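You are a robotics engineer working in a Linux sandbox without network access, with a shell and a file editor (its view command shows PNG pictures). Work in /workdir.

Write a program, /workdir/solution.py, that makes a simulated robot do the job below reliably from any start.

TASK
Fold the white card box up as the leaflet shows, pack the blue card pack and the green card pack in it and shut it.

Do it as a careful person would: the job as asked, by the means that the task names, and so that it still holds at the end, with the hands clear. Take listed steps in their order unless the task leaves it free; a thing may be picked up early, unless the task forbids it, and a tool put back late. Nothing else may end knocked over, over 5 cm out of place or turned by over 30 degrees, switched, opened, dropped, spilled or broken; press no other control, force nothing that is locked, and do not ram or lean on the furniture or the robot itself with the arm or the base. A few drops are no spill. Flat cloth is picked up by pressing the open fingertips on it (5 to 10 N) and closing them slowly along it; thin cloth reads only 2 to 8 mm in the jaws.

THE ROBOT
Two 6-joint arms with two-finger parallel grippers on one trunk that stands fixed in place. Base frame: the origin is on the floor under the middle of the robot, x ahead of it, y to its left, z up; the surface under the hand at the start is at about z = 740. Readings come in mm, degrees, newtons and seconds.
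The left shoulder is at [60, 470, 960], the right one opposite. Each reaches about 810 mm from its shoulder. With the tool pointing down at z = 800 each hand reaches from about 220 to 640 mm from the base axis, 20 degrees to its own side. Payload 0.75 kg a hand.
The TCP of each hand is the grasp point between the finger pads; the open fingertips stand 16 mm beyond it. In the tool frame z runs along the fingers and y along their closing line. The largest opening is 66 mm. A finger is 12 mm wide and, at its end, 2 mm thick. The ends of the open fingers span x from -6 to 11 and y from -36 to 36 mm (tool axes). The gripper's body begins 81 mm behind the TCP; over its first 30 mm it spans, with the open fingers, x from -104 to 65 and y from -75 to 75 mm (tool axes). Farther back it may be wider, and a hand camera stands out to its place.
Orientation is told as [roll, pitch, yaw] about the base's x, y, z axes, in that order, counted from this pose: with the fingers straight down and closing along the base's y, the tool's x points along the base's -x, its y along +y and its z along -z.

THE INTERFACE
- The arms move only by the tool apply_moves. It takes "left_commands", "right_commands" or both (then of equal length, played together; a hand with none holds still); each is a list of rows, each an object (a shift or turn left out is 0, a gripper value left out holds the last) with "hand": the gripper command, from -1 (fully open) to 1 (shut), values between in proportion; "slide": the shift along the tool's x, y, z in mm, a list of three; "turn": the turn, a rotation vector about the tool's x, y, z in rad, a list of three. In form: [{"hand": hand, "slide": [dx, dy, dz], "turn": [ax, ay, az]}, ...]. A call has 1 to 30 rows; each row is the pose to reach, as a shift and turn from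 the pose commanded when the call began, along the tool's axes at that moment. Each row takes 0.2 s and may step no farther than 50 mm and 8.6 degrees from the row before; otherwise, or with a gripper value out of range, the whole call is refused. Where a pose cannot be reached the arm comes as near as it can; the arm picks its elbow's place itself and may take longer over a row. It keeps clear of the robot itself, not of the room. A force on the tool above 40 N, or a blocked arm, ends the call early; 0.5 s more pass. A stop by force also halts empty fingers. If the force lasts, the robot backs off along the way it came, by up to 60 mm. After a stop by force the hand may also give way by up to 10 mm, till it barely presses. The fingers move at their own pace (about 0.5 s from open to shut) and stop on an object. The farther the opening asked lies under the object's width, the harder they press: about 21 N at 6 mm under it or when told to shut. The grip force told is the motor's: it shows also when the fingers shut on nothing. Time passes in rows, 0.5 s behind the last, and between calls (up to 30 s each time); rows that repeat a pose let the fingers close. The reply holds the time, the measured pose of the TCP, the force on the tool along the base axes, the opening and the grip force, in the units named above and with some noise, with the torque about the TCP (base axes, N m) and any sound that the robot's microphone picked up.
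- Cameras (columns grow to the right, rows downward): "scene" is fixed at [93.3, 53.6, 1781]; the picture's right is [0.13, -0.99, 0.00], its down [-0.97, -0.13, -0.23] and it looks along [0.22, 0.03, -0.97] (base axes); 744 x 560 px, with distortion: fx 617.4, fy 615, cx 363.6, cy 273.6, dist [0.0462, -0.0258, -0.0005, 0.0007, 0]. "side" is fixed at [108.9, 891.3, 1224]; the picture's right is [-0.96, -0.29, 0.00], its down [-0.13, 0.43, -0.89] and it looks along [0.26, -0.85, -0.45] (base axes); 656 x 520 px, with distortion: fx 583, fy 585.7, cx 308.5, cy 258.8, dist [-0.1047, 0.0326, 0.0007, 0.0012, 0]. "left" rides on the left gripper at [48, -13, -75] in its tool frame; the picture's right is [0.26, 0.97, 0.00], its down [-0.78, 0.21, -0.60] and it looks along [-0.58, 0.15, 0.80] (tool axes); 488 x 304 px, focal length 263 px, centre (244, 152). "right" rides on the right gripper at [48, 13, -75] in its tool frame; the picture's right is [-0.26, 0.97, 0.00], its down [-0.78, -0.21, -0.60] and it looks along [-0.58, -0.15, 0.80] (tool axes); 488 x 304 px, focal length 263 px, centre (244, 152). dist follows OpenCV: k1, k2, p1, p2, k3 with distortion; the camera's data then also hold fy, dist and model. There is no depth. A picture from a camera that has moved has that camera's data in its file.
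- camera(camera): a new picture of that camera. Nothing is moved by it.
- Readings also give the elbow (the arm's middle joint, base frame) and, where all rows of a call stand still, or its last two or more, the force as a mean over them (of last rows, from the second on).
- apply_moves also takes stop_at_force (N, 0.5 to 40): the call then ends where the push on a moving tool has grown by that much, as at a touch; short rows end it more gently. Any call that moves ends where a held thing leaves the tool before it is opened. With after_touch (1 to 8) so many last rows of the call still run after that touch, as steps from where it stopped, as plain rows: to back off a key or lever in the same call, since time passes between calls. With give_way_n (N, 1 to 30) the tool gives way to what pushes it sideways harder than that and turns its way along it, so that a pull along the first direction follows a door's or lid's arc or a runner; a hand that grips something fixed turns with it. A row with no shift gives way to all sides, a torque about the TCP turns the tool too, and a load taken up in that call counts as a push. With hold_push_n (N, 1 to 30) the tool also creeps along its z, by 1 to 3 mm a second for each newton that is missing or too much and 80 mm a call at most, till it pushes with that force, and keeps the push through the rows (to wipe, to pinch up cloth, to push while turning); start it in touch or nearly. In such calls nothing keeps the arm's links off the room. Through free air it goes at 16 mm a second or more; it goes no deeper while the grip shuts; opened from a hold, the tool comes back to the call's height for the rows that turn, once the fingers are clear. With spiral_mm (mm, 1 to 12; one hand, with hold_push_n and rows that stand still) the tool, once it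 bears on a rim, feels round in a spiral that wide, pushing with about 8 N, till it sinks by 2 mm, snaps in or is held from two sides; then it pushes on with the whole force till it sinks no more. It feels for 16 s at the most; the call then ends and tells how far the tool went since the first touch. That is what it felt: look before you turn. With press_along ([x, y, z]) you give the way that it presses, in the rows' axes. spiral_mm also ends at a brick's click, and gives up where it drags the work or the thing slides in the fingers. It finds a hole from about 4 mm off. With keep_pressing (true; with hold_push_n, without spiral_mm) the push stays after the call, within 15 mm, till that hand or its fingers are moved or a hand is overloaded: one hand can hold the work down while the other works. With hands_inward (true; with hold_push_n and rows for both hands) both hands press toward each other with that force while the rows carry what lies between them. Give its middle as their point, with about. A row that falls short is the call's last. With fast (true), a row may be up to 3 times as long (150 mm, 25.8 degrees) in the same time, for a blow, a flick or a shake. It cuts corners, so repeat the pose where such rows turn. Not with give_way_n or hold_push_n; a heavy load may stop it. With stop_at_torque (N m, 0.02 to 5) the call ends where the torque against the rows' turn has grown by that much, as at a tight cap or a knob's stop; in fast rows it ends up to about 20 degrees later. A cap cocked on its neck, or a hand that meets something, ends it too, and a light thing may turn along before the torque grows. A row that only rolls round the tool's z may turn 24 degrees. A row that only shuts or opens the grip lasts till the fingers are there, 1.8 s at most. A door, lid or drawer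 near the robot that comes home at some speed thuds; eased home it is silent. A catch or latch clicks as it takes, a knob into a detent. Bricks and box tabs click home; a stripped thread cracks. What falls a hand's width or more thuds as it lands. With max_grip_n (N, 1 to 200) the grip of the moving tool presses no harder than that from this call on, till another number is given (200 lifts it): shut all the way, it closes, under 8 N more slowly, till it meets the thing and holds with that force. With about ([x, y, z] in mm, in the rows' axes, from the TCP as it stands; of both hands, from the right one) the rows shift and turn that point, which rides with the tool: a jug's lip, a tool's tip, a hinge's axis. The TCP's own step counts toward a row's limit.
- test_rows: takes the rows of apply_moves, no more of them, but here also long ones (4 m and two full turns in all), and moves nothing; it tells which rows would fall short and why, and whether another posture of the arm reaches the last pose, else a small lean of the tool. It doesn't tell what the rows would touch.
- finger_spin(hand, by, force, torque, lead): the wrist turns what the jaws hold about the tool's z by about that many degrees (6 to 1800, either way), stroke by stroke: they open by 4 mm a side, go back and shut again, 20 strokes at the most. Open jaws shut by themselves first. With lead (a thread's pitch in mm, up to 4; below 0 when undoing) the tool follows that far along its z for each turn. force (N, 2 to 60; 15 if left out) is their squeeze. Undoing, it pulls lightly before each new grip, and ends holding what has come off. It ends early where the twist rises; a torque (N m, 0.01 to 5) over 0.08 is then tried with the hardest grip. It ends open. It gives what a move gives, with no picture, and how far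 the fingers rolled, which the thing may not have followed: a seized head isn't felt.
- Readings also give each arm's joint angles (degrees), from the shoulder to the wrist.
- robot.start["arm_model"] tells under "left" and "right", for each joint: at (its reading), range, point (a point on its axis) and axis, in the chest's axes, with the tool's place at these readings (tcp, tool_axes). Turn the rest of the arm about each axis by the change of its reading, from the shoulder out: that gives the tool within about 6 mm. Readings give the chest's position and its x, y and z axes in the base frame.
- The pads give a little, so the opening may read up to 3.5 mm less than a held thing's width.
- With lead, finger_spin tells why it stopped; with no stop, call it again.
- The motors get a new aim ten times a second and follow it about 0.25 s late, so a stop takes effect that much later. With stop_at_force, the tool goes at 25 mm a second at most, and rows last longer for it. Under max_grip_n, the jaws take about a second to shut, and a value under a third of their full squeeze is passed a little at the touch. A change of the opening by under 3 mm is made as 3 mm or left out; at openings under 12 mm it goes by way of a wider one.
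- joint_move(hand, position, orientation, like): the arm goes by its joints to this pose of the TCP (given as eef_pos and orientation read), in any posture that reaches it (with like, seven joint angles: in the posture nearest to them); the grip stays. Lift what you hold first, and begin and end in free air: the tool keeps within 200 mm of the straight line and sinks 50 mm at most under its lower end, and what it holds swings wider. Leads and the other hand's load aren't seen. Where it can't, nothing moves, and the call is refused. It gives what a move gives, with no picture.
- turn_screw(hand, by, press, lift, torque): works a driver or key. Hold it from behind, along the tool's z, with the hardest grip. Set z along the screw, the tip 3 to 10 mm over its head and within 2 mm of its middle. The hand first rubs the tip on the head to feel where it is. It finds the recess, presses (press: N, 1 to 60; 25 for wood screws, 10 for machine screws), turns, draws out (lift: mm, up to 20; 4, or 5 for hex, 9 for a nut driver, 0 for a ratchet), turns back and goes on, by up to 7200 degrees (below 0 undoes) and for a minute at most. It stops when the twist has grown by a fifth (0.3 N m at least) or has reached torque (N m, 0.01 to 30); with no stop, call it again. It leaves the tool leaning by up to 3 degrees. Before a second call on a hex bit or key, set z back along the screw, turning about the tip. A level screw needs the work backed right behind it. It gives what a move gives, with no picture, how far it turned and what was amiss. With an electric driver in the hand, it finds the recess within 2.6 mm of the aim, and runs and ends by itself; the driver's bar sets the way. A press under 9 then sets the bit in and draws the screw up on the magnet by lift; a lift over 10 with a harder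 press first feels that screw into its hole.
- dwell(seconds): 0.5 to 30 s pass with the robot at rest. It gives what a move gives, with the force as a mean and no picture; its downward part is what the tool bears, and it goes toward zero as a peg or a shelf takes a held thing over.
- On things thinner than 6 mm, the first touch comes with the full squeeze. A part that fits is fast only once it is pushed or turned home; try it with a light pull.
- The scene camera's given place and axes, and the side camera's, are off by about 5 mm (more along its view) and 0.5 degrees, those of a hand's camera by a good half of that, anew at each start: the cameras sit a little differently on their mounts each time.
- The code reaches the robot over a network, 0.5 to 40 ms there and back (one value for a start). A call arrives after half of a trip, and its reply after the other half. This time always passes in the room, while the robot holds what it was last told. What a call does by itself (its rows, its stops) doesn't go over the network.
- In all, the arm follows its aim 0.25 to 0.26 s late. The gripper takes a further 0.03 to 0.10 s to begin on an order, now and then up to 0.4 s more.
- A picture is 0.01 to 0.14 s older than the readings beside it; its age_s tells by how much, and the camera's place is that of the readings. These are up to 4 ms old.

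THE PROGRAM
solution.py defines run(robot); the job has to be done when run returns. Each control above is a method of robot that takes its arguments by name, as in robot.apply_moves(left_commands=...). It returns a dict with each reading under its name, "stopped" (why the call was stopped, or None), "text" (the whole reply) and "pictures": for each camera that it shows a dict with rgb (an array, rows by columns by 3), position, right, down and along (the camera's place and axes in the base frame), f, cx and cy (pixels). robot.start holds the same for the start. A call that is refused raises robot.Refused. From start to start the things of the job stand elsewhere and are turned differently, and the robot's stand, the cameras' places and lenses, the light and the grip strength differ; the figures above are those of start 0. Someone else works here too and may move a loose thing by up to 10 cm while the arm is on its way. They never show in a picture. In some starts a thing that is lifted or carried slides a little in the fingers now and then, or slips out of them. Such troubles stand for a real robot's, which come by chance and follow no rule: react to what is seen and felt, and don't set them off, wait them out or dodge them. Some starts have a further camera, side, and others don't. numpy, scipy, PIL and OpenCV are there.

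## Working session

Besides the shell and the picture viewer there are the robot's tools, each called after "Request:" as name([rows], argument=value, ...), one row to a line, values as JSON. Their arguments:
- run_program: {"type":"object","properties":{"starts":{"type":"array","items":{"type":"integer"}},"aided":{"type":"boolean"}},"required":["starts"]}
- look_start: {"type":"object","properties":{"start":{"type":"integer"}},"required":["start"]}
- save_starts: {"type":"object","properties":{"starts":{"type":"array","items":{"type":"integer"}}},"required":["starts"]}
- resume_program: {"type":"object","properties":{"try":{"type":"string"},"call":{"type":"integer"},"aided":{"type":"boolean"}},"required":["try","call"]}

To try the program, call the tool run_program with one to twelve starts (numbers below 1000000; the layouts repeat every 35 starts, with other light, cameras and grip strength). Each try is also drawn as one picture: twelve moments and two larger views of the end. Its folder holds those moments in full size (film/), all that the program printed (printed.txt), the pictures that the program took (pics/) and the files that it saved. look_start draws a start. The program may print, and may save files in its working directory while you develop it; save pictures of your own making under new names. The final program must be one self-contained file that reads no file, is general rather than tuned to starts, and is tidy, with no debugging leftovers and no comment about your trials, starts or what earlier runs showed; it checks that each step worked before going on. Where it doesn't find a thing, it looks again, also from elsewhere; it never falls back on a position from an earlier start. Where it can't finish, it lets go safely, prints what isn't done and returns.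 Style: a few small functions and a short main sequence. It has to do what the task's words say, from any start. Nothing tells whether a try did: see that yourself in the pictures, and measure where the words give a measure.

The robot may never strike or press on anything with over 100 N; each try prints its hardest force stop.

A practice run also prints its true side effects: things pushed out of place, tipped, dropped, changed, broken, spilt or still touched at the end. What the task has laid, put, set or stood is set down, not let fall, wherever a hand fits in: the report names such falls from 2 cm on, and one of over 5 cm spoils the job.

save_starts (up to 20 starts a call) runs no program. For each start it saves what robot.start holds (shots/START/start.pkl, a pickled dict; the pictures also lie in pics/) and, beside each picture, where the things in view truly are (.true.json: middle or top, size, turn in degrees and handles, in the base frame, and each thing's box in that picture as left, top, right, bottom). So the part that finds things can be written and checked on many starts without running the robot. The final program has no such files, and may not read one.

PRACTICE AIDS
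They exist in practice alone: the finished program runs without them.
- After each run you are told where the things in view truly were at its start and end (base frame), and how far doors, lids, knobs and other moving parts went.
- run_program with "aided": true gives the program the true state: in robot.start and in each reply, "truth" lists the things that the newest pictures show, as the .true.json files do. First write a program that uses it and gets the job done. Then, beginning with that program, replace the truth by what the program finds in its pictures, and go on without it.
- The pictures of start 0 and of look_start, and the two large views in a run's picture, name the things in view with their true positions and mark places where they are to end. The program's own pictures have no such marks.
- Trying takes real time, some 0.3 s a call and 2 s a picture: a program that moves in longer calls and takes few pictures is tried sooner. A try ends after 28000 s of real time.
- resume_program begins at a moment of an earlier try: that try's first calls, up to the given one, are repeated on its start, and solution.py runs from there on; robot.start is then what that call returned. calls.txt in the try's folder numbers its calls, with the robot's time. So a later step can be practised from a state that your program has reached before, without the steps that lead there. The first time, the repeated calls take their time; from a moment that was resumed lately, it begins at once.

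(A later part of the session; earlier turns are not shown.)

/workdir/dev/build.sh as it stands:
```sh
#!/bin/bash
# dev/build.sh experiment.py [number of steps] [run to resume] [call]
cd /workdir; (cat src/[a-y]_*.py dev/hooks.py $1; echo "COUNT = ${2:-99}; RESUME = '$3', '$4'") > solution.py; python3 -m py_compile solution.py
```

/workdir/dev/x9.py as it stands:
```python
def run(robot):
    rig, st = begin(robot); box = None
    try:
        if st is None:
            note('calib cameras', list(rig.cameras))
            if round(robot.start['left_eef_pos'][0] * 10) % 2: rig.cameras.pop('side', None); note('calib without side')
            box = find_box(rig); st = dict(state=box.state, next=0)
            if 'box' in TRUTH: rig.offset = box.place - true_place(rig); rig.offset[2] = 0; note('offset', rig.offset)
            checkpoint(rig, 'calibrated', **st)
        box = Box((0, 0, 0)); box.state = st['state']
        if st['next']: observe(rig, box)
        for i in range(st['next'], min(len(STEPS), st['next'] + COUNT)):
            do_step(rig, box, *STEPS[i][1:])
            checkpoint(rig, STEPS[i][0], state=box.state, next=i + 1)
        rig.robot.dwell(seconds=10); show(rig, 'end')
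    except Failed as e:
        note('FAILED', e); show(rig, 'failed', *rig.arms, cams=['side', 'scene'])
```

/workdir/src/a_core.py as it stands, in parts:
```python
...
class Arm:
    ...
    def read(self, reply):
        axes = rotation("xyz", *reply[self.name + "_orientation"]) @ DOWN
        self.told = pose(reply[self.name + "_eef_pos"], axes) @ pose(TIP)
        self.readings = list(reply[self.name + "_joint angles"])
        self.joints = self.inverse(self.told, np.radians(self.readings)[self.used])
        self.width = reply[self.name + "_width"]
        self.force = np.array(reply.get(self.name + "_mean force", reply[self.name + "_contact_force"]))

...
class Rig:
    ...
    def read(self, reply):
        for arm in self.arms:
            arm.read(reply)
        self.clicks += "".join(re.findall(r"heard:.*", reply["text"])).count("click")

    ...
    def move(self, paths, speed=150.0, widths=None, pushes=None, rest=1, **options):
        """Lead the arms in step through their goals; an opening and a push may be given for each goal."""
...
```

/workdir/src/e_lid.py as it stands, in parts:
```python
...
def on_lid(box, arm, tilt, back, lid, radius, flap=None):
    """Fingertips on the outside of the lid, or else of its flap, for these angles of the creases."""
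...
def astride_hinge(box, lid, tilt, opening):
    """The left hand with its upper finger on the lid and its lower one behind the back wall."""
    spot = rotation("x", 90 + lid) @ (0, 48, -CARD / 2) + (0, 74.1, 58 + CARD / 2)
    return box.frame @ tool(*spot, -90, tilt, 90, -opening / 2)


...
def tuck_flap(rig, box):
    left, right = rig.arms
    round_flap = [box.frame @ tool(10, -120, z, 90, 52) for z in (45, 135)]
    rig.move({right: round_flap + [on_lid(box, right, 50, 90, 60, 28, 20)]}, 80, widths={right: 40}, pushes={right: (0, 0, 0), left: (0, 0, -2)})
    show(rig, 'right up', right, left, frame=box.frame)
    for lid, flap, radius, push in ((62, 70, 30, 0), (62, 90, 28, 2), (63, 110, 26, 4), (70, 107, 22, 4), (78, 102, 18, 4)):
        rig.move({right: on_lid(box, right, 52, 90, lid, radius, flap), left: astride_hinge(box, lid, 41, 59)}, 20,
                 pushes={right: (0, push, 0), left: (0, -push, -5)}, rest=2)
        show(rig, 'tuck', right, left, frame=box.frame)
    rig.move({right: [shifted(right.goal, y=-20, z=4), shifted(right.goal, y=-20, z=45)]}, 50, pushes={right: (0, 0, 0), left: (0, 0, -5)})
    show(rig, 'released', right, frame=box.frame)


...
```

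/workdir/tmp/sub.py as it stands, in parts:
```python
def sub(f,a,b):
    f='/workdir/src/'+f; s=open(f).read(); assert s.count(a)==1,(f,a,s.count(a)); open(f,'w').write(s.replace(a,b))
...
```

```bash
cd /workdir && cat src/b_vision.py src/b_zbox.py
```

```text
# ---------------------------------------------------------------- the box
# Box frame: origin under the middle of the floor, y toward the lid, x toward the far side, z up.

CARD = 2.7
PACK = (85, 55, 17)


def mirrored(half):
    return half + [(-x, y) for x, y in reversed(half)]


def box_panels():
    """name: (parent, a point on the crease, the crease's axis, outline as it lies flat)"""
    panels = {
        "floor": (None, (0, 0), (0, 0), mirrored([(86.4, -74.1), (86.4, 74.1)])),
        "front": ("floor", (0, -74.1), (-1, 0), mirrored([(87.7, -132.1), (87.7, -74.1)])),
        "rim": ("front", (0, -132.1), (-1, 0), mirrored([(83.4, -138.9), (83.4, -132.1)])),
        "inner": ("rim", (0, -138.9), (-1, 0), mirrored(
            [(29.5, -194.3), (33, -197.3), (62.5, -197.3), (66, -194.3), (81, -194.3), (83.4, -138.9)])),
        "back": ("floor", (0, 74.1), (1, 0), mirrored([(86.4, 74.1), (86.4, 132.1)])),
        "lid": ("back", (0, 132.1), (1, 0), mirrored([(82, 132.1), (82, 270.1)])),
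        "flap": ("lid", (0, 270.1), (1, 0), mirrored([(76.5, 270.1), (65, 319.3)])),
    }
    wall = np.array([(86.4, -70.6), (144.4, -70.6), (144.4, 70.6), (86.4, 70.6)])
    ear = np.array([(89.5, 70.6), (142.3, 70.6), (142.3, 110), (131.5, 130), (89.5, 130)])
    wing = np.array([(82, 139), (91, 140.5), (100, 146), (110, 156.5), (121.5, 173.5), (131, 192.5),
                     (131, 243), (82, 262.5)])
    for name, side in (("far", 1), ("near", -1)):
        panels[name + " side"] = ("floor", (86.4 * side, 0), (0, -side), (wall * (side, 1))[::side])
        panels[name + " wing"] = ("lid", (82 * side, 0), (0, -side), (wing * (side, 1))[::side])
        for word, end in (("back", 1), ("front", -1)):
            panels[f"{name} {word} ear"] = (name + " side", (0, 70.6 * end), (end, 0), (ear * (side, end))[::side * end])
    return panels


PANELS = box_panels()


def inside(outline, points):
    """Which of the 2-D points lie within the outline."""
    a = np.asarray(outline, float)
    b = np.roll(a, -1, axis=0)
    x, y = points[..., 0, None], points[..., 1, None]
    crossing = a[:, 0] + (y - a[:, 1]) * (b[:, 0] - a[:, 0]) / (b[:, 1] - a[:, 1] + 1e-9)
    return (((a[:, 1] > y) != (b[:, 1] > y)) & (x < crossing)).sum(-1) % 2 == 1


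def on_blank(points):
    return np.any([inside(panel[3], points) for panel in PANELS.values()], axis=0)


def cut_edges(outline):
    """Points along a panel's cut edges, and the outward direction at each."""
    points, outward = [], []
    for a, b in zip(np.array(outline), np.roll(outline, -1, axis=0)):
        length = np.linalg.norm(b - a)
        along = (b - a) / length
        for distance in np.arange(4, length - 3, 4):
            points.append(a + distance * along)
            outward.append((along[1], -along[0]))
    points, outward = np.pad(points, ((0, 0), (0, 1))), np.pad(outward, ((0, 0), (0, 1)))
    cut = ~on_blank(points + 0.5 * outward)
    return points[cut], outward[cut]


def flat_marks():
    """What shows of the flat blank: its rim, and the slits and slots as dark lines."""
    points, outward = map(np.concatenate, zip(*[cut_edges(panel[3]) for panel in PANELS.values()]))
    rim = ~on_blank(points + 5 * outward)
    lines = [(side * x, -67, 0, 0, 1, 0) for side in (1, -1) for x in range(32, 64, 3)]
    lines += [(side * x, end * y, 0, 1, 0, 0) for side in (1, -1) for x, end in ((88.6, -1), (88, 1))
              for y in range(77, 128, 3)]
    marks = np.r_[np.c_[points, outward][rim], lines]
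    return marks[:, :3] + (0, 0, CARD), marks[:, 3:], np.arange(len(marks)) >= rim.sum()


def finger_marks():
    """Points on the open fingertips' outline as a hand camera sees it, and the outline's direction there."""
    lines = [((-3.3, 33, 0), (3.4, 33, 0), 1, np.linspace(0.15, 0.85, 5)),
             ((4.9, 34.2, 0), (10.3, 45.2, -26), 1, np.linspace(0.15, 1, 12)),
             ((-4.8, 33, 0), (-13.7, 35.3, -26), -1, np.linspace(0.15, 1, 12))]
    points = np.array([a + share * np.subtract(b, a) for a, b, _, shares in lines for share in shares])
    along = np.array([np.subtract(b, a) * sign / 10 for a, b, sign, shares in lines for _ in shares])
    return np.r_[points, points * (1, -1, 1)], np.r_[along, along * (-1, 1, -1)]


# ---------------------------------------------------------------- pictures

class Camera:
    """What is learnt of a camera: how it sits on its mount, how it shows white card, where it sees other white."""

    def __init__(self, arm):
        self.arm, self.mount, self.white, self.backdrop = arm, np.zeros(6), None, False


class View:
    """A picture with the true place of its camera."""

    def __init__(self, picture, camera):
        self.camera, self.arm = camera, camera.arm
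        self.rgb = cv2.GaussianBlur(np.asarray(picture["rgb"], np.float32), (0, 0), 0.8)
        brightest = self.rgb[self.rgb[..., 2] >= np.percentile(self.rgb[..., 2], 95)]
        self.white = np.median(brightest, axis=0) if camera.white is None else camera.white
        self.focal = np.array([picture["f"], picture.get("fy", picture["f"])])
        self.centre = np.array([picture["cx"], picture["cy"]]) - 0.5
        self.distortion = picture.get("dist", np.zeros(5))
        self.given = pose(picture["position"], np.transpose([picture[key] for key in ("right", "down", "along")]))
        if self.arm:
            self.joints, self.given = self.arm.joints, np.linalg.inv(self.arm.told) @ self.given
        self.place()

    def place(self):
        self.carrier = self.arm.forward(self.joints + self.arm.zero)[0] if self.arm else np.eye(4)
        self.frame = self.carrier @ self.given @ pose(self.camera.mount[:3], turned(self.camera.mount[3:]))

    def project(self, points):
        local = (points - self.frame[:3, 3]) @ self.frame[:3, :3]
        x, y = np.moveaxis(np.clip(local[..., :2] / np.maximum(local[..., 2:], 1e-3), -3, 3), -1, 0)
        k1, k2, p1, p2, k3 = self.distortion
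        r = np.minimum(x * x + y * y, 1.2)
        gain = 1 + r * (k1 + r * (k2 + r * k3))
        return self.centre + self.focal * np.stack([x * gain + 2 * p1 * x * y + p2 * (r + 2 * x * x),
                                                    y * gain + 2 * p2 * x * y + p1 * (r + 2 * y * y)], -1)

    def across(self, points, along):
        """Where points on an edge show, and the unit direction across that edge in the picture."""
        pixels = self.project(points)
        normals = (self.project(points + along) - pixels)[:, ::-1] * (1, -1)
        return pixels, normals / (np.linalg.norm(normals, axis=1, keepdims=True) + 1e-9)

    def from_above(self, image, xs, ys, z):
        """The image laid on a level grid: rows go with xs, columns with ys."""
        grid = np.stack(np.meshgrid(xs, ys, [z], indexing="ij"), -1)[:, :, 0]
        return cv2.remap(image, self.project(grid).astype(np.float32), None, cv2.INTER_LINEAR)

    def robot_mask(self):
        red = self.rgb[..., 0]
        dark = np.uint8((red < 0.4 * np.percentile(red, 95)) & (red < 1.6 * self.rgb[..., 2] + 15))
        return cv2.dilate(cv2.morphologyEx(dark, cv2.MORPH_OPEN, np.ones((9, 9))), np.ones((7, 7)))

    def channels(self):
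        """Red, green and blue, each 1 on white card."""
        return np.moveaxis((self.rgb + 4) / (self.white + 4), -1, 0)

    def card_or_table(self, dimmest=0.45):
        """+1 where the picture shows white card, -1 where it shows the wooden table, 0 elsewhere."""
        red, green, blue = self.channels()
        tint = np.log(red / blue)
        white = (np.abs(tint) < 0.28) & (blue > dimmest)
        return np.float32(white > self.camera.backdrop) - np.float32((red > 0.27) & (tint > 0.33) & (red > green))

    def coloured(self, colour):
        """1 where the picture shows the colour of this pack, glare or no glare."""
        red, green, blue = self.channels()
        own, other = (blue, green) if colour == "blue" else (green, blue)
        return np.float32((own - red > 0.09) & (own - other > 0.45 * (own - red)))


def sample(image, pixels, outside=np.nan):
    return map_coordinates(image, [pixels[..., 1], pixels[..., 0]], np.float32, order=1, cval=outside)


def best_match(seen, xs, ys, shape, yaws):
    """Where on a level grid a shape fits best, as (x, y, yaw), and how well, 1 at the most."""
    middle, matches = len(shape) // 2, []
    for yaw in yaws:
        template = cv2.warpAffine(shape, cv2.getRotationMatrix2D((middle, middle), float(yaw), 1), shape.shape)
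        _, score, _, (column, row) = cv2.minMaxLoc(cv2.matchTemplate(seen, template, cv2.TM_CCORR))
        matches.append((score / np.abs(shape).sum(), xs[row + middle], ys[column + middle], yaw))
    return np.array(max(matches)[1:]), max(matches)[0]


def find_blank(views):
    """The flat blank's place (x, y, yaw), by matching its shape on the table."""
    xs, ys, span = np.arange(-240, 1000, 4.0), np.arange(-640, 860, 4.0), np.arange(-360, 361, 4.0)
    seen = np.sum([view.from_above(view.card_or_table(), xs, ys, TABLE_Z + CARD) for view in views], axis=0)
    shape = np.float32(on_blank(np.stack(np.meshgrid(span, span, indexing="ij"), -1)))
    shape = 2 * shape - cv2.dilate(shape, np.ones((11, 11))) - 0.8 * cv2.erode(shape, np.ones((11, 11)))
    place, match = best_match(np.clip(seen, -1, 1), xs, ys, shape, range(-180, 180, 2))
    return fit_blank(views, place) if match > 0.3 else None


def find_pack(views, colour, height=PACK[2]):
    """The place (x, y, yaw) of a pack whose top is at this height: first by its colour, then by its outline."""
    def footprint(step, margin=0):
        span = np.abs(np.arange(-60, 61, step))
        return np.float32(np.outer(span < PACK[0] / 2 + margin, span < PACK[1] / 2 + margin))

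    def seen(images):
        return [view.from_above(image, xs, ys, TABLE_Z + height) for view, image in zip(views, images)]

    colours = [view.coloured(colour) for view in views]
    xs, ys = np.arange(120, 710, 4.0), np.arange(-600, 760, 4.0)
    (x, y, _), match = best_match(np.max(seen(colours), 0), xs, ys, 2 * footprint(4) - footprint(4, 8), range(0, 180, 15))
    if match < 0.12:
        return None
    xs, ys = x + np.arange(-90, 91, 1.0), y + np.arange(-90, 91, 1.0)
    outlined = [mask + np.minimum(view.card_or_table(), 0) for view, mask in zip(views, colours)]
    return best_match(np.sum(seen(outlined), 0), xs, ys, 2 * footprint(1) - footprint(1, 6), np.arange(0, 180, 1.5))[0]


def match_blank(view, place, reach):
    """Pair marks of the flat blank with the edges near them: (box points, pixels, normals)."""
    points, outward, is_line = FLAT_MARKS
    frame = on_table(*place)
    world, outward = apply(frame, points), outward @ frame[:3, :3].T
    pixels, normals = view.across(world, np.cross(outward, (0, 0, 1)))
    shifts = np.arange(-reach, reach + 0.1, 0.25)
    wide = 1.5 + 2.5 * np.abs(np.sum((view.project(world + outward) - pixels) * normals, 1, keepdims=True))
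    blue = view.rgb[..., 2] / np.percentile(view.rgb[..., 2], 95)

    def level(offset, image=blue):
        return sample(image, pixels[:, None] + normals[:, None] * (shifts + offset)[..., None])

    line = np.minimum(level(-wide), level(wide)) - (level(-wide / 3) + level(0 * wide) + level(wide / 3)) / 3
    score = np.where(is_line[:, None], line, level(-np.ones((1, 1))) - level(np.ones((1, 1))))
    score = np.nan_to_num(score) * (level(0 * wide, view.robot_mask()) == 0)
    found = score.max(1) > 0.12
    return points[found], (pixels + normals * shifts[score.argmax(1), None])[found], normals[found]


def match_fingers(view, reach):
    """Pair the open fingertips' outline with the edges near it: (tool points, pixels, normals)."""
    points, along = finger_marks()
    pixels, normals = view.across(apply(view.carrier, points), along @ view.carrier[:3, :3].T)
    shifts = np.arange(-reach, reach, 0.1)
    spots = pixels[:, None] + normals[:, None] * shifts[:, None]
    red = np.sqrt(view.rgb[..., 0] + 10)
    score = np.nan_to_num(sample(red, spots + normals[:, None]) - sample(red, spots - normals[:, None]))
    score *= sample(red, spots - 3 * normals[:, None]) < 0.65 * red.max()
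    found = score.max(1) > 1
    return points[found], (pixels + normals * shifts[score.argmax(1), None])[found], normals[found]


def misfit(view, frame, match):
    points, pixels, normals = match
    return np.sum((view.project(apply(frame, points)) - pixels) * normals, axis=1)


def fit_blank(views, place):
    """Refine the flat blank's place with the cameras taken as they are."""
    for reach in (10, 5, 3):
        matches = [match_blank(view, place, reach) for view in views]
        place = least_squares(
            lambda x: np.concatenate([misfit(v, on_table(*x), m) for v, m in zip(views, matches)] + [(x - place) / 50]),
            place, loss="cauchy", f_scale=reach / 4).x
    return place


def fit_rig(rig, views, place):
    """Fit joint zeros, camera mounts and the blank's place to views of the flat blank.

    Gives that place and the share of the marks that agree in the worst hand view.
    """
    spread = np.array([[0.03, 0.02, 0.02, 0.05, 0.05, 0.05]] * 2 + [
        [3, 3, 3, 0.005, 0.005, 0.005] if camera.arm else [6, 6, 10, 0.01, 0.01, 0.01]
        for camera in rig.cameras.values()])

    def install(x):
        rig.left.zero, rig.right.zero, *mounts = x[3:].reshape(-1, 6) * spread
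        for camera, mount in zip(rig.cameras.values(), mounts):
            camera.mount = mount
        for view in views:
            view.place()
        return place + x[:3]

    def errors(x):
        frame = on_table(*install(x))
        parts = [misfit(view, frame, match) for view, match in zip(views, blank)]
        parts += [misfit(view, view.carrier, match) for view, match in fingers]
        parts = np.concatenate(parts)
        return np.r_[np.sign(parts) * np.sqrt(np.log1p((parts * 6 / reach) ** 2)), x[:3] / 10, 2 * x[3:]]

    x = np.zeros(3 + spread.size)
    for reach in (45, 35, 25, 18, 12, 7, 4, 3):
        now = install(x)
        blank = [match_blank(view, now, reach if view.arm else min(reach, 10)) for view in views]
        fingers = [(view, match_fingers(view, min(reach, 22))) for view in views if view.arm]
        x = least_squares(errors, x, max_nfev=8).x
    frame = on_table(*install(x))
    agree = [np.sum(np.abs(misfit(v, frame, m)) < 1.5) / (len(m[0]) + 10) for v, m in zip(views, blank) if v.arm]
    for arm in rig.arms:
        arm.goal = arm.pose
    return install(x), min(agree)


FLAT_MARKS = flat_marks()


# ---------------------------------------------------------------- following the box

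def cut_lines(name):
    """A panel's cut edges, or the floor's slots, as pairs of end points."""
    if name == "floor":
        return np.array([[(side * 31, -67), (side * 64, -67)] for side in (1, -1)])
    corners = np.array(PANELS[name][3])
    lines = np.stack([corners, np.roll(corners, -1, axis=0)], 1)
    outward = (lines[:, 1] - lines[:, 0])[:, ::-1] * (1, -1)
    return lines[~on_blank(lines.mean(1) + outward / 200)]


SHAPES = {name: np.insert(np.r_[panel[3], cut_lines(name).reshape(-1, 2)], 2, CARD / 2, axis=1)
          for name, panel in PANELS.items()}
TRAY = {"front": 90.1, "rim": 93, "inner": 87, "far side": 90, "near side": 90,
        "far front ear": 90, "near front ear": 90}  # the angles that the locked front wall keeps


class Box:
    """Where the box stands (x, y, yaw) and how far each panel is folded, in degrees."""

    def __init__(self, place):
        self.state = dict(zip(("x", "y", "yaw"), place)) | dict.fromkeys(PANELS, 0.0)

    @property
    def place(self):
        return np.array([self.state[key] for key in ("x", "y", "yaw")])

    @property
    def frame(self):
        return on_table(*self.place)

    def local(self, place):
        return apply(np.linalg.inv(self.frame), (*place[:2], TABLE_Z))[:2]

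    def height_under(self, place):
        """How high the floor or the open lid is at this place; 0 beside them."""
        x, y = self.local(place)
        return (CARD + max(0, y - 74) * np.sin(np.radians(self.state["back"]))) * (abs(x) < 86 and -74 < y < 270)


def panel_shapes(state):
    """For each panel its corners, followed by the ends of its cut lines, in the base frame."""
    frames = {None: on_table(state["x"], state["y"], state["yaw"])}
    for name, (parent, point, axis, _) in PANELS.items():
        point, turn = np.array([*point, CARD / 2]), turned(np.multiply((*axis, 0), np.radians(state[name])))
        frames[name] = frames[parent] @ pose(point - turn @ point, turn)
    return {name: apply(frames[name], shape) for name, shape in SHAPES.items()}


EG, ES, E0, OUT, PRIOR, SIDEW, PW, TH = 5, 0.10, 0.4, 0.2, 12, 0.5, 6, 1


class Evidence:
    """What one picture says, pixel by pixel, for the inside of the card, for its outside and for its cut edges."""

    def __init__(self, view):
        self.view, self.card = view, view.card_or_table(dimmest=0.3)
        slope = np.hypot(*np.gradient(np.log(view.channels()[2] + 0.1)))
        edge = np.maximum(self.card, 0) + EG * (np.tanh(cv2.GaussianBlur(slope, (0, 0), 0.8) / ES) - E0)
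        outside = np.maximum(self.card, -OUT)  # lit from the table, it may take on the table's colour
        self.gains = self.card, outside, edge

    def drawing(self, shapes):
        """The box as this camera would see it, its parts numbered like the gains, and the window that it fills."""
        pixels = self.view.project(np.concatenate(list(shapes.values())))
        low = np.clip(pixels.min(0) - 12, 0, np.array(self.card.shape[::-1]) - 1).astype(int)
        window = np.s_[low[1]:max(int(pixels[:, 1].max()) + 12, 1), low[0]:max(int(pixels[:, 0].max()) + 12, 1)]
        pixels = dict(zip(shapes, np.split(np.int32(16 * (pixels - low)), np.cumsum([*map(len, shapes.values())]))))
        middles = {name: shape[:len(PANELS[name][3])].mean(0) for name, shape in shapes.items()}
        image = np.zeros(self.card[window].shape, np.uint8)
        for name in sorted(shapes, key=lambda name: (
                middles[name][2] > TABLE_Z + 22, -np.linalg.norm(middles[name] - self.view.frame[:3, 3]))):
            outline, cuts = np.split(pixels[name], [len(PANELS[name][3])])
            cv2.fillPoly(image, [outline], 2 if cv2.contourArea(outline, oriented=True) > 0 else 1, shift=4)
            cv2.polylines(image, list(cuts.reshape(-1, 2, 2)), False, 3, thickness=TH, shift=4)
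        return image, window

    def score(self, shapes):
        image, window = self.drawing(shapes)
        return sum(gain[window][image == part].sum() for part, gain in enumerate(self.gains, 1))


def backdrop(view, box):
    """Where the view shows neither the table nor the box."""
    image, window = Evidence(view).drawing(panel_shapes(box.state))
    surface = view.card_or_table()
    other = surface >= 0
    other[window] &= cv2.dilate(np.uint8((image > 0) & (surface[window] > 0)), np.ones((9, 9))) == 0
    return other


def relocated(picture, state):
    """The state, slid to where its outline matches the picture best."""
    image, window = picture.drawing(panel_shapes(state))
    shape = np.float32(image > 0)
    region = np.pad(picture.card, 110)[window[0].start:, window[1].start:][:len(image) + 220, :image.shape[1] + 220]
    shift = cv2.minMaxLoc(cv2.matchTemplate(region, 2 * shape - cv2.dilate(shape, np.ones((15, 15))), cv2.TM_CCORR))[3]
    pixels = picture.view.project(np.eye(3, k=-1) + (state["x"], state["y"], TABLE_Z))
    x, y = np.linalg.solve((pixels[1:] - pixels[0]).T, np.subtract(shift, 110))
    return state | {"x": state["x"] + x, "y": state["y"] + y}


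def refined(state, steps, merit):
    """Nudge the state by these steps for as long as that makes it better."""
    best = merit(state)
    for size in (2, 2, 1, 1, 0.5, 0.25):
        for key, step in [*steps.items(), *((key, -step) for key, step in steps.items())]:
            while (score := merit(trial := state | {key: state[key] + size * step})) > best:
                state, best = trial, score
    return state


def fit_box(views, before, expected):
    """The state that explains the views best, for a box last seen as before and since folded toward expected."""
    evidence, hoped = [Evidence(view) for view in views], before | expected
    weights = [1] + [SIDEW] * len(views[1:])
    rigid = TRAY if before["front"] == TRAY["front"] else ()
    steps = {"x": 1, "y": 1, "yaw": 0.4} | {name: 2 for name in PANELS if hoped[name] and name not in rigid}

    def merit(state):
        if not all(-3 <= state[name] <= 96 for name in PANELS):
            return -np.inf
        shapes, surprise = panel_shapes(state), sum(np.log1p(((state[name] - hoped[name]) / PW) ** 2) for name in PANELS)
        return np.dot(weights, [picture.score(shapes) for picture in evidence]) - PRIOR * surprise

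    def located(share):
        guess = {key: before[key] + share * (hoped[key] - before[key]) for key in before}
        return max((relocated(evidence[0], guess | {"yaw": guess["yaw"] + turn}) for turn in range(-30, 31, 3)), key=merit)

    def fitted(state):
        for name in [name for name in expected if name in steps]:
            state = max([state] + [state | {name: angle} for angle in range(0, 97, 3)], key=merit)
        return refined(state, steps, merit)

    guesses = [refined(located(1), steps, merit)]
    if expected:
        guesses.append(fitted(max(map(located, (0, 0.5, 0.75, 1.25)), key=merit)))
    state = max(map(fitted, guesses), key=merit)
    area = np.dot(weights, [np.count_nonzero(picture.drawing(panel_shapes(state))[0]) for picture in evidence])
    note('   fit %.2f' % (merit(state) / area))
    return state if merit(state) > 0.4 * area else None
```

```bash
cd /workdir && for r in runs/05[123]_*; do echo == $r; grep -E '^[0-9]+ (tuck|released|down R.*lid|pressed R)' $r/log.txt | head -8 | sed -E 's/ +/ /g; s/ w[0-9]+//g; s/box\[[^]]*\] \S+ t[0-9]+//; s/ (SF|SN|eFF|eNF|F|rim|in)=[0-9-]+//g; s/ e\[[^]]*\]//g' | sed -n '3,5p;8p'; done
```

```text
== runs/051_start1
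416 tuck R[ 23.5 -57.2 97.8] F[-3 -8 3] L[ 0. 54.5 60.1] F[-2 7 4] |  eFB=93 eNB=94 B=88 lid=69 wF=89 wN=89 flap=100
417 tuck R[ 19.7 -58.7 86.5] F[ 0 -4 1] L[ 0.2 52.1 59.1] F[-3 9 10] |  eFB=93 eNB=94 B=90 lid=66 wF=89 wN=89 flap=110
418 tuck R[ 18. -61.7 70.9] F[ 0 -3 1] L[ 1.5 50.1 53.1] F[-3 9 11] |  eFB=93 eNB=94 B=90 lid=73 wF=89 wN=89 flap=115
423 pressed R[ 20.1 -47.2 60.1] F[0 0 1] |  eFB=90 eNB=90 B=88 lid=94 wF=89 wN=89 flap=86
== runs/051_start11
380 tuck R[ 21.5 -55.7 98.4] F[-2 -7 2] L[-0.5 54. 61.4] F[-1 6 4] |  eFB=93 eNB=94 B=88 lid=68 wF=89 wN=89 flap=104
381 tuck R[ 19.5 -57.6 86.2] F[ 0 -3 1] L[-0.1 52.8 57.6] F[-3 7 7] |  eFB=93 eNB=94 B=89 lid=70 wF=89 wN=89 flap=111
382 tuck R[ 17.9 -61.7 70.9] F[ 1 -3 1] L[ 0.9 51.2 51.9] F[-3 9 10] |  eFB=93 eNB=94 B=90 lid=75 wF=89 wN=89 flap=112
387 pressed R[ 19.3 -46. 61.1] F[1 1 2] |  eFB=93 eNB=95 B=90 lid=92 wF=89 wN=89 flap=88
== runs/051_start18
== runs/051_start23
399 tuck R[ 22.3 -56.2 98.6] F[-2 -7 2] L[ 0.8 54. 61.1] F[-1 6 5] |  eFB=92 eNB=94 B=89 lid=66 wF=92 wN=90 flap=107
400 tuck R[ 18.2 -57.5 85.4] F[ 1 -3 2] L[ 0.9 52.7 58.9] F[-2 8 9] |  eFB=92 eNB=94 B=90 lid=67 wF=92 wN=90 flap=113
401 tuck R[ 17.1 -61.1 70.3] F[ 0 -3 1] L[ 2.2 50.4 53.3] F[-2 8 10] |  eFB=92 eNB=94 B=90 lid=73 wF=92 wN=90 flap=116
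406 pressed R[ 18.6 -46.6 61.1] F[0 0 1] |  eFB=92 eNB=94 B=89 lid=93 wF=92 wN=90 flap=87
== runs/051_start3
389 tuck R[ 21.6 -57. 97.3] F[-2 -6 2] L[ 0.1 52.6 61.7] F[-1 6 5] |  eFB=92 eNB=94 B=90 lid=65 wF=92 wN=90 flap=111
390 tuck R[ 18.5 -57.7 86.6] F[ 0 -2 1] L[-0.1 52. 60. ] F[-3 9 10] |  eFB=92 eNB=94 B=90 lid=66 wF=92 wN=90 flap=114
391 tuck R[ 16.7 -61.5 70.7] F[ 0 -2 0] L[ 1.4 50.1 53.3] F[-3 9 11] |  eFB=92 eNB=94 B=90 lid=74 wF=92 wN=90 flap=117
396 pressed R[ 19.2 -45.7 60.8] F[0 1 2] |  eFB=93 eNB=95 B=90 lid=92 wF=92 wN=90 flap=88
== runs/051_start8
383 tuck R[ 22.5 -55.7 97.4] F[-2 -6 2] L[-0.2 53.4 60.6] F[-1 5 6] |  eFB=93 eNB=94 B=90 lid=65 wF=88 wN=89 flap=112
384 tuck R[ 19.8 -57.6 85.9] F[ 0 -3 1] L[-0. 51.7 58.8] F[-3 9 10] |  eFB=93 eNB=94 B=90 lid=66 wF=88 wN=89 flap=115
385 tuck R[ 17. -59.6 71.7] F[ 0 -2 1] L[ 1.5 49.2 54.7] F[-3 9 12] |  eFB=93 eNB=94 B=90 lid=70 wF=88 wN=89 flap=119
390 pressed R[ 20.2 -47.1 60.7] F[1 0 2] |  eFB=95 eNB=96 B=90 lid=92 wF=88 wN=89 flap=88
== runs/052_start18
410 tuck R[ 21.8 -56. 97.6] F[-2 -7 3] L[-1.1 55.3 59.2] F[-2 6 4] |  eFB=92 eNB=94 B=88 lid=69 wF=88 wN=89 flap=101
411 tuck R[ 19.1 -57.6 86. ] F[ 0 -3 1] L[-0.6 52.4 58.6] F[-4 9 10] |  eFB=92 eNB=94 B=90 lid=66 wF=88 wN=89 flap=111
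412 tuck R[ 18.1 -61.5 71.1] F[ 0 -3 1] L[ 1.1 51.2 51.7] F[-3 9 11] |  eFB=92 eNB=94 B=90 lid=74 wF=88 wN=89 flap=114
417 pressed R[ 20.8 -47.6 65.5] F[1 1 1] |  eFB=92 eNB=94 B=89 lid=90 wF=88 wN=89 flap=90
== runs/052_start2
411 tuck R[ 22. -56.3 96.8] F[-2 -7 2] L[-0.5 53.1 61.8] F[-2 6 4] |  eFB=92 eNB=94 B=89 lid=66 wF=88 wN=89 flap=111
412 tuck R[ 18.4 -57.9 85.4] F[ 0 -3 1] L[ 0.1 51.6 59.6] F[-3 8 10] |  eFB=92 eNB=94 B=90 lid=66 wF=88 wN=89 flap=116
413 tuck R[ 17.5 -61.6 70.6] F[ 0 -3 0] L[ 1. 50.6 53.4] F[-3 9 11] |  eFB=92 eNB=94 B=90 lid=74 wF=88 wN=89 flap=116
418 pressed R[ 19.7 -46.2 64.2] F[0 0 2] |  eFB=92 eNB=94 B=90 lid=90 wF=88 wN=89 flap=90
== runs/052_start20
== runs/052_start21
402 tuck R[ 22.3 -54.7 98.2] F[-2 -6 2] L[-0.4 54.4 61.1] F[-1 6 4] |  eFB=92 eNB=94 B=89 lid=65 wF=89 wN=90 flap=106
403 tuck R[ 19.3 -56.8 87.6] F[ 1 -3 2] L[-0. 52.4 59.6] F[-3 8 9] |  eFB=92 eNB=94 B=90 lid=65 wF=89 wN=90 flap=110
404 tuck R[ 15.4 -59.8 70.7] F[-1 -2 1] L[ 1. 50.3 53.3] F[-2 8 10] |  eFB=92 eNB=94 B=90 lid=72 wF=89 wN=90 flap=113
409 pressed R[ 19.3 -45.5 65.3] F[0 0 2] |  eFB=92 eNB=92 B=88 lid=92 wF=89 wN=90 flap=88
== runs/052_start26
391 tuck R[ 22.2 -55.4 97.7] F[-3 -7 1] L[-1.2 54.8 60.3] F[-2 7 4] |  eFB=92 eNB=94 B=87 lid=69 wF=90 wN=88 flap=106
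392 tuck R[ 19.2 -57.4 85.9] F[ 1 -3 1] L[-0.7 51.6 59.3] F[-4 9 10] |  eFB=92 eNB=94 B=90 lid=66 wF=90 wN=88 flap=114
393 tuck R[ 17.3 -60.3 71.3] F[ 0 -2 1] L[ 0.6 49.6 54. ] F[-3 9 11] |  eFB=92 eNB=94 B=90 lid=72 wF=90 wN=88 flap=117
398 pressed R[ 19.8 -45.1 64.6] F[1 1 2] |  eFB=92 eNB=91 B=88 lid=92 wF=90 wN=88 flap=88
== runs/052_start31
410 tuck R[ 22.2 -55.2 97.3] F[-3 -7 2] L[-1.1 53.9 61.5] F[-2 6 4] |  eFB=92 eNB=94 B=87 lid=68 wF=92 wN=89 flap=106
411 tuck R[ 19.5 -57.4 86.2] F[ 0 -3 1] L[-0.4 51.4 59.1] F[-3 7 8] |  eFB=92 eNB=94 B=90 lid=67 wF=92 wN=89 flap=115
412 tuck R[ 18.6 -61.4 71.2] F[ 1 -2 0] L[ 1. 49.6 53.2] F[-2 8 9] |  eFB=92 eNB=94 B=90 lid=73 wF=92 wN=89 flap=115
417 pressed R[ 19.9 -46.9 65. ] F[1 1 2] |  eFB=92 eNB=93 B=88 lid=92 wF=92 wN=89 flap=88
== runs/053_start35
376 tuck R[ 22.3 -56.4 96.9] F[-3 -6 1] L[-0.3 52.4 61.6] F[-2 5 4] |  eFB=93 eNB=94 B=90 lid=64 wF=89 wN=88 flap=111
377 tuck R[ 18. -57.5 85.4] F[ 1 -3 1] L[ 0.4 50.7 60.3] F[-3 9 11] |  eFB=93 eNB=94 B=90 lid=66 wF=89 wN=88 flap=116
378 tuck R[ 16.5 -60.4 71.1] F[ 1 -2 0] L[ 1.7 47.9 54.9] F[-3 9 11] |  eFB=93 eNB=94 B=90 lid=72 wF=89 flap=120
383 pressed R[ 19.7 -46.2 64.7] F[1 1 2] |  eFB=93 eNB=94 B=90 lid=90 wF=89 flap=90
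== runs/053_start39
358 tuck R[ 21.7 -55.9 97.2] F[-1 -6 2] L[ 0.3 54.5 61.7] F[-1 6 4] |  eFB=93 eNB=94 B=90 lid=65 wF=88 wN=89 flap=108
359 tuck R[ 18.6 -57.4 85.7] F[ 0 -3 1] L[ 0.7 53. 60. ] F[-3 9 9] |  eFB=93 eNB=94 B=90 lid=66 wF=88 wN=89 flap=112
360 tuck R[ 17. -60.9 70.7] F[ 1 -2 1] L[ 2.2 50.5 54.3] F[-3 9 11] |  eFB=93 eNB=94 B=90 lid=72 wF=88 flap=117
365 pressed R[ 19.3 -45.5 65.1] F[0 0 2] |  eFB=93 eNB=94 B=89 lid=91 wF=88 flap=89
== runs/053_start41
381 tuck R[ 22.6 -56.1 100.9] F[-2 -7 3] L[-1.3 54.8 59.9] F[-2 7 3] |  eFB=89 eNB=94 B=87 lid=71 wF=88 wN=88 flap=90
382 tuck R[ 19.5 -58.2 86.1] F[ 1 -3 1] L[-0.8 52.4 58.8] F[-3 9 10] |  eFB=90 eNB=94 B=89 lid=69 wF=88 wN=88 flap=109
383 tuck R[ 16.9 -60.7 70.8] F[ 0 -3 1] L[ 0.3 50.7 53.4] F[-4 10 11] |  eFB=90 eNB=94 B=90 lid=74 wF=88 wN=88 flap=115
388 pressed R[ 17.7 -45.9 65.4] F[0 1 2] |  eFB=90 eNB=94 B=89 lid=91 wF=88 wN=88 flap=89
== runs/053_start44
412 tuck R[ 23.7 -57.7 99.9] F[-2 -9 4] L[ 0.9 55.1 59.7] F[-3 10 5] |  eFB=92 eNB=96 B=86 lid=72 wF=90 wN=90 flap=92
413 tuck R[ 19.7 -60. 86.4] F[ 1 -4 1] L[ 1.5 52.8 58.8] F[-4 9 10] |  eFB=92 eNB=96 B=89 lid=70 wF=90 wN=90 flap=109
414 tuck R[ 17.5 -62.3 70.6] F[ 0 -3 0] L[ 2.7 50.4 53.4] F[-3 10 12] |  eFB=92 eNB=96 B=90 lid=74 wF=90 wN=90 flap=118
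419 pressed R[ 18.5 -46.9 64.4] F[0 0 2] |  eFB=92 eNB=96 B=89 lid=91 wF=90 wN=90 flap=89
== runs/053_start47
431 tuck R[ 21.1 -55.9 99.9] F[-3 -7 3] L[-0.4 55.1 58.4] F[-2 6 3] |  eFB=90 eNB=90 B=86 lid=73 wF=93 wN=90 flap=85
432 tuck R[ 22.5 -55.7 97.9] F[ -4 -11 15] L[ 0.2 54.7 57.4] F[-4 13 10] |  eFB=89 eNB=89 B=86 lid=74 wF=93 wN=89 flap=85
433 tuck R[ 26.2 -67.6 73.7] F[ 0 -9 8] L[ 2.3 49.9 56.8] F[-8 17 18] |  eFB=90 eNB=90 B=90 lid=69 wF=93 wN=89 flap=98
438 pressed R[ 21.3 -43.4 71.2] F[0 1 6] |  eFB=90 eNB=90 B=90 lid=86 wF=93 wN=89 flap=29
== runs/053_start48
411 tuck R[ 22.1 -57.2 96.6] F[-3 -7 1] L[-1.1 53.7 60.8] F[-2 6 4] |  eFB=93 eNB=94 B=90 lid=66 wF=90 wN=89 flap=108
412 tuck R[ 19.3 -57.8 86.3] F[ 1 -3 1] L[-0.9 52. 60. ] F[-3 10 11] |  eFB=93 eNB=94 B=90 lid=66 wF=90 wN=89 flap=114
413 tuck R[ 17.6 -60.9 70.8] F[ 1 -2 1] L[ 0.6 50.2 53.7] F[-4 9 11] |  eFB=93 eNB=94 B=90 lid=73 wF=90 wN=89 flap=118
418 pressed R[ 20.7 -47.1 65. ] F[1 1 2] |  eFB=92 eNB=92 B=88 lid=92 wF=90 wN=89 flap=88
== runs/053_start50
397 tuck R[ 21.5 -56. 98.1] F[-2 -6 3] L[-1.1 53.2 61. ] F[-2 6 4] |  eFB=93 eNB=94 B=88 lid=67 wF=88 wN=90 flap=106
398 tuck R[ 19.2 -57.9 86.9] F[ 1 -3 1] L[-0.1 51.3 58.1] F[-4 9 10] |  eFB=93 eNB=94 B=90 lid=67 wF=88 wN=90 flap=114
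399 tuck R[ 17.6 -61.7 71. ] F[ 0 -3 1] L[ 0.4 50.7 52.1] F[-3 9 9] |  eFB=93 eNB=94 B=90 lid=74 wF=88 wN=90 flap=114
404 pressed R[ 18.9 -46.4 64.9] F[0 0 2] |  eFB=93 eNB=93 B=88 lid=92 wF=88 wN=90 flap=88
== runs/053_start55
368 tuck R[ 20.3 -56.1 96.5] F[-2 -6 2] L[ 0.8 53. 60.8] F[-1 5 4] |  eFB=92 eNB=94 B=89 lid=66 wF=91 wN=88 flap=112
369 tuck R[ 17.8 -57.5 85.1] F[ 0 -3 1] L[ 0.7 51.1 58.5] F[-3 8 10] |  eFB=92 eNB=94 B=90 lid=67 wF=91 wN=88 flap=116
370 tuck R[ 16.9 -60.3 70.2] F[ 0 -2 1] L[ 1.4 50.2 52.8] F[-3 8 10] |  eFB=92 eNB=94 B=90 lid=73 wF=91 flap=119
375 pressed R[ 18.7 -46.1 65.4] F[1 1 2] |  eFB=92 eNB=94 B=89 lid=91 wF=91 flap=89
```

```bash
cd /workdir && for r in runs/053_* runs/051_start1 runs/052_start18; do echo == $r; grep -E '^[0-9]+ (lid over|right up|tuck|released|down R.*lid)' $r/log.txt | head -9 | sed -E 's/ +/ /g; s/ w[0-9]+//g; s/box\[[^]]*\] \S+ t[0-9]+//; s/ (SF|SN|eFF|eNF|F|rim|in|eFB|eNB|wF|wN)=[0-9-]+//g; s/ F\[[^]]*\]//g' | sed -n '3,4p;8,9p'; done
```

```text
== runs/053_start35
374 tuck R[ 20. -71.4 106.9] e[0. 0.6 0.6] L[-0.6 53.4 61.8] e[-0.6 -1.2 -1.9] |  B=90 lid=64 flap=69
375 tuck R[ 19.7 -62.9 100. ] e[-0.3 0.6 -0.8] L[-0.5 53.5 61.8] e[-0.5 -1.1 -2. ] |  B=90 lid=64 flap=88
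379 released R[ 20.4 -84.7 113.7] e[ 0.5 -0.8 -1.3] |  B=90 lid=76 flap=99
380 down R[ 19.8 -46.2 66.2] e[-0.2 -0.4 -0.3] |  B=90 lid=89 flap=91
== runs/053_start39
356 tuck R[ 19.7 -72.2 106.1] e[-0.3 -0.1 -0.2] L[ 0.4 54.6 62.7] e[ 0.4 0. -1. ] |  B=90 lid=63 flap=68
357 tuck R[ 19.3 -61.9 101.2] e[-0.7 1.6 0.4] L[ 0.2 55. 61.9] e[ 0.2 0.4 -1.8] |  B=90 lid=64 flap=84
361 released R[ 19. -83.2 115. ] e[-0.8 0.7 -0.1] |  B=90 lid=77 flap=99
362 down R[ 19.7 -44.9 67. ] e[-0.3 0.9 0.5] |  B=90 lid=90 flap=90
== runs/053_start41
379 tuck R[ 19.3 -71.6 105.9] e[-0.7 0.4 -0.4] L[-0.7 54.2 61.2] e[-0.7 -0.5 -2.5] |  B=90 lid=64 flap=69
380 tuck R[ 18.6 -63.3 102.3] e[-1.4 0.3 1.4] L[-0.7 53.8 60.8] e[-0.7 -0.8 -2.9] |  B=90 lid=65 flap=78
384 released R[ 18.6 -83.8 117.2] e[-1.5 0. 2.2] |  B=90 lid=79 flap=98
385 down R[ 18.8 -44.4 67.7] e[-1.2 1.4 1.3] |  B=89 lid=90 flap=90
== runs/053_start44
410 tuck R[ 19.3 -72.6 107.2] e[-0.7 -0.5 0.9] L[ 0.4 53.6 61.7] e[ 0.4 -1. -2. ] |  B=90 lid=64 flap=68
411 tuck R[ 19.1 -63.3 102. ] e[-0.9 0.3 1.1] L[ 0.2 54.7 60.6] e[ 0.2 0.1 -3.1] |  B=90 lid=67 flap=76
415 released R[ 19.6 -84.1 115.7] e[-0.3 -0.2 0.7] |  B=90 lid=80 flap=97
416 down R[ 19.7 -45.4 68.5] e[-0.3 0.4 2.1] |  B=90 lid=89 flap=91
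== runs/053_start47
429 tuck R[ 20.5 -71.5 107.1] e[0.5 0.5 0.8] L[ 0.4 54.4 62.4] e[ 0.4 -0.2 -1.3] |  B=90 lid=62 flap=69
430 tuck R[ 19.6 -64.5 101.1] e[-0.4 -1. 0.2] L[ 0.4 54. 61.7] e[ 0.4 -0.6 -2. ] |  B=90 lid=63 flap=81
434 released R[ 20.7 -82. 115.2] e[0.7 1.8 0.1] |  B=90 lid=76 flap=69
435 down R[ 21.7 -42.5 73.3] e[1.7 3.3 6.9] |  B=90 lid=86 flap=38
== runs/053_start48
409 tuck R[ 19.7 -71.9 106.5] e[-0.3 0.2 0.2] L[-1.4 54.6 60.2] e[-1.4 -0.1 -3.5] |  B=90 lid=65 flap=66
410 tuck R[ 18.6 -64.1 101. ] e[-1.4 -0.6 0.2] L[-1.3 53.9 60.8] e[-1.3 -0.7 -2.9] |  B=90 lid=66 flap=79
414 released R[ 19.7 -84.4 114.1] e[-0.5 -0.5 -0.9] |  B=89 lid=81 flap=96
415 down R[ 20.8 -44.6 68.2] e[0.8 1.2 1.8] |  B=88 lid=90 flap=89
== runs/053_start50
395 tuck R[ 20. -71.8 107.4] e[-0. 0.3 1.1] L[-0.6 52.2 63.1] e[-0.6 -2.4 -0.6] |  B=90 lid=62 flap=68
396 tuck R[ 20.5 -62.3 102.3] e[0.5 1.2 1.4] L[-1.1 53.4 61.4] e[-1.1 -1.2 -2.3] |  B=90 lid=64 flap=83
400 released R[ 20.3 -83.5 116.1] e[0.4 0.4 1. ] |  B=90 lid=78 flap=98
401 down R[ 19.4 -45.7 68.4] e[-0.6 0.1 1.9] |  B=88 lid=90 flap=90
== runs/053_start55
366 tuck R[ 19.2 -71.9 106.1] e[-0.8 0.1 -0.2] L[ 0.7 52.9 62.3] e[ 0.7 -1.7 -1.4] |  B=90 lid=62 flap=70
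367 tuck R[ 19.8 -64.8 101.6] e[-0.2 -1.2 0.8] L[ 0.9 52.4 61.9] e[ 0.9 -2.2 -1.8] |  B=90 lid=63 flap=86
371 released R[ 19.8 -84.4 115.2] e[-0.2 -0.6 0.1] |  B=90 lid=80 flap=97
372 down R[ 18.9 -45.2 67.6] e[-1.1 0.6 1.2] |  B=89 lid=90 flap=90
== runs/051_start1
414 tuck R[ 19.6 -71. 107.1] e[-0.4 1.1 0.8] L[-0.2 53.5 61.6] e[-0.2 -1.2 -2.1] |  B=90 lid=64 flap=67
415 tuck R[ 20.1 -63.4 101.4] e[0.1 0.1 0.6] L[-0.3 53.6 61.4] e[-0.3 -1. -2.3] |  B=90 lid=64 flap=81
419 released R[ 20.9 -84.4 115.1] e[ 1. -0.5 0.1] |  B=89 lid=80 flap=96
420 down R[ 19.6 -44.7 62.8] e[-0.4 1.2 0.5] |  B=88 lid=93 flap=87
== runs/052_start18
408 tuck R[ 19.2 -71.8 106.9] e[-0.8 0.3 0.6] L[-1.2 54.7 60.4] e[-1.2 0.1 -3.4] |  B=90 lid=64 flap=69
409 tuck R[ 18.3 -62.7 100.2] e[-1.7 0.9 -0.6] L[-0.9 54.6 59.7] e[-0.9 0. -4. ] |  B=90 lid=65 flap=82
413 released R[ 19.6 -84.7 114.4] e[-0.4 -0.8 -0.6] |  B=90 lid=77 flap=98
414 down R[ 22.1 -46.8 67.8] e[ 2.1 -1. 1.4] |  B=89 lid=89 flap=91
```

```bash
cd /workdir && mkdir -p old/v5 && cp src/* old/v5/ && python3 - <<'E'
exec(open('tmp/sub.py').read())
sub('src/e_lid.py','''    for lid, flap, radius, push in ((62, 70, 30, 0), (62, 90, 28, 2), (63, 110, 26, 4), (70, 107, 22, 4), (78, 102, 18, 4)):
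        rig.move({right: on_lid(box, right, 52, 90, lid, radius, flap), left: astride_hinge(box, lid, 41, 59)}, 20,
                 pushes={right: (0, push, 0), left: (0, -push, -5)}, rest=2)
''','''    for lid, flap, radius, push, weight in ((61, 70, 34, 0, 2), (61, 90, 33, 2, 2), (61, 112, 31, 4, 2),
                                            (70, 107, 22, 4, 5), (78, 102, 18, 4, 5)):
        rig.move({right: on_lid(box, right, 52, 90, lid, radius, flap), left: astride_hinge(box, lid, 41, 59)}, 20,
                 pushes={right: (0, push, 0), left: (0, -push, -weight)}, rest=2)
''')
sub('src/e_lid.py','on_lid(box, right, 50, 90, 60, 28, 20)','on_lid(box, right, 50, 90, 60, 32, 20)')
E
cat tmp/sub.py; dev/build.sh dev/x9.py 1 053_start47 411
```

```text
def sub(f,a,b):
    f='/workdir/src/'+f; s=open(f).read(); assert s.count(a)==1,(f,a,s.count(a)); open(f,'w').write(s.replace(a,b))
def cut(f,a,b,new):
    f='/workdir/src/'+f; s=open(f).read(); i=s.index(a); j=s.index(b,i) if b else len(s); open(f,'w').write(s[:i]+new+s[j:])Traceback (most recent call last):
  File "<stdin>", line 2, in <module>
  File "<string>", line 2, in sub
FileNotFoundError: [Errno 2] No such file or directory: '/workdir/src/src/e_lid.py'
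```

Request:
resume_program(try="053_start47", call=411, aided=true)

```text
start 47: the program ran to its end; ended at 1161 s after 37 calls; force stops 0; side effects: none; picture: runs/054_start47/film.png
truly, at the start (base frame, mm): white card box middle [338.0, 7.0, 741.0], turned 16.0 degrees; blue card pack middle [333.0, -359.0, 748.0], turned -56.0 degrees; white card box inside top [338.0, 9.0, 743.0], turned 16.0 degrees; green card pack middle [340.0, 435.0, 748.0], turned -60.0 degrees; white card box wall top middle [376.0, -123.0, 741.0], turned to -0.0 degrees (shut 90.0, open 0.0); white card box front wall middle [367.0, -92.0, 741.0], turned to -0.0 degrees (shut 90.0, open 0.0); white card box inner wall middle [385.0, -154.0, 741.0], turned to -0.0 degrees (shut 90.0, open 0.0); white card box left front ear middle [256.0, -122.0, 741.0], turned to -0.0 degrees (shut 90.0, open 0.0); white card box right lid wing middle [380.0, 233.0, 741.0], turned to 0.0 degrees (shut 90.0, open 0.0); white card box lid middle [281.0, 200.0, 741.0], turned to -0.0 degrees (shut 90.0, open 0.0); white card box right back ear middle [421.0, 136.0, 741.0], turned to 0.0 degrees (shut 90.0, open 0.0); white card box left side middle [227.0, -26.0, 741.0], turned to -0.0 degrees (shut 90.0, open 0.0); white card box lid flap middle [255.0, 290.0, 741.0], turned to 0.0 degrees (shut 90.0, open 0.0); white card box back wall middle [309.0, 106.0, 741.0], turned to -0.0 degrees (shut 90.0, open 0.0); white card box right front ear middle [477.0, -56.0, 741.0], turned to -0.0 degrees (shut 90.0, open 0.0); white card box right side middle [449.0, 40.0, 741.0], turned to -0.0 degrees (shut 90.0, open 0.0)
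truly, at the end (base frame, mm): white card box middle [364.0, -18.0, 741.0], turned 0.0 degrees; green card pack middle [332.0, -9.0, 751.0], turned -89.0 degrees; corner carton middle [710.0, -455.0, 762.0], turned -94.0 degrees; wax tin middle [710.0, -350.0, 767.0], turned -79.0 degrees; white card box wall top middle [364.0, -89.0, 799.0], turned to 93.9 degrees (shut 90.0, open 0.0); white card box front wall middle [364.0, -93.0, 771.0], turned to 89.5 degrees (shut 90.0, open 0.0); white card box right front ear middle [421.0, -89.0, 771.0], turned to 89.6 degrees (shut 90.0, open 0.0); white card box inner wall middle [364.0, -85.0, 770.0], turned to 85.4 degrees (shut 90.0, open 0.0); white card box lid flap middle [364.0, -81.0, 774.0], turned to 87.3 degrees (shut 90.0, open 0.0); chalk tub middle [790.0, 530.0, 777.0], turned -96.0 degrees; staple carton middle [710.0, -240.0, 762.0], turned -103.0 degrees; leaflet middle [676.0, 200.0, 873.0], turned -74.0 degrees
truly, parts that move: white card box wall top turns from 90 (shut) to 0 (open) degrees: -0 at the start, -0.1 to 94.1 on the way, 93.9 at the end; white card box front wall turns from 90 (shut) to 0 (open) degrees: -0 at the start, -0 to 90.6 on the way, 89.5 at the end; white card box inner wall turns from 90 (shut) to 0 (open) degrees: -0 at the start, -0 to 110.6 on the way, 85.4 at the end; white card box left front ear turns from 90 (shut) to 0 (open) degrees: -0 at the start, -6.1 to 172 on the way, 89.6 at the end; white card box right lid wing turns from 90 (shut) to 0 (open) degrees: 0 at the start, 0 to 156 on the way, 93 at the end; white card box lid turns from 90 (shut) to 0 (open) degrees: -0 at the start, -2.2 to 92 on the way, 92 at the end; white card box right back ear turns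 from 90 (shut) to 0 (open) degrees: 0 at the start, -2.9 to 172 on the way, 92.2 at the end; white card box left side turns from 90 (shut) to 0 (open) degrees: -0 at the start, -0 to 137.7 on the way, 89.7 at the end
```

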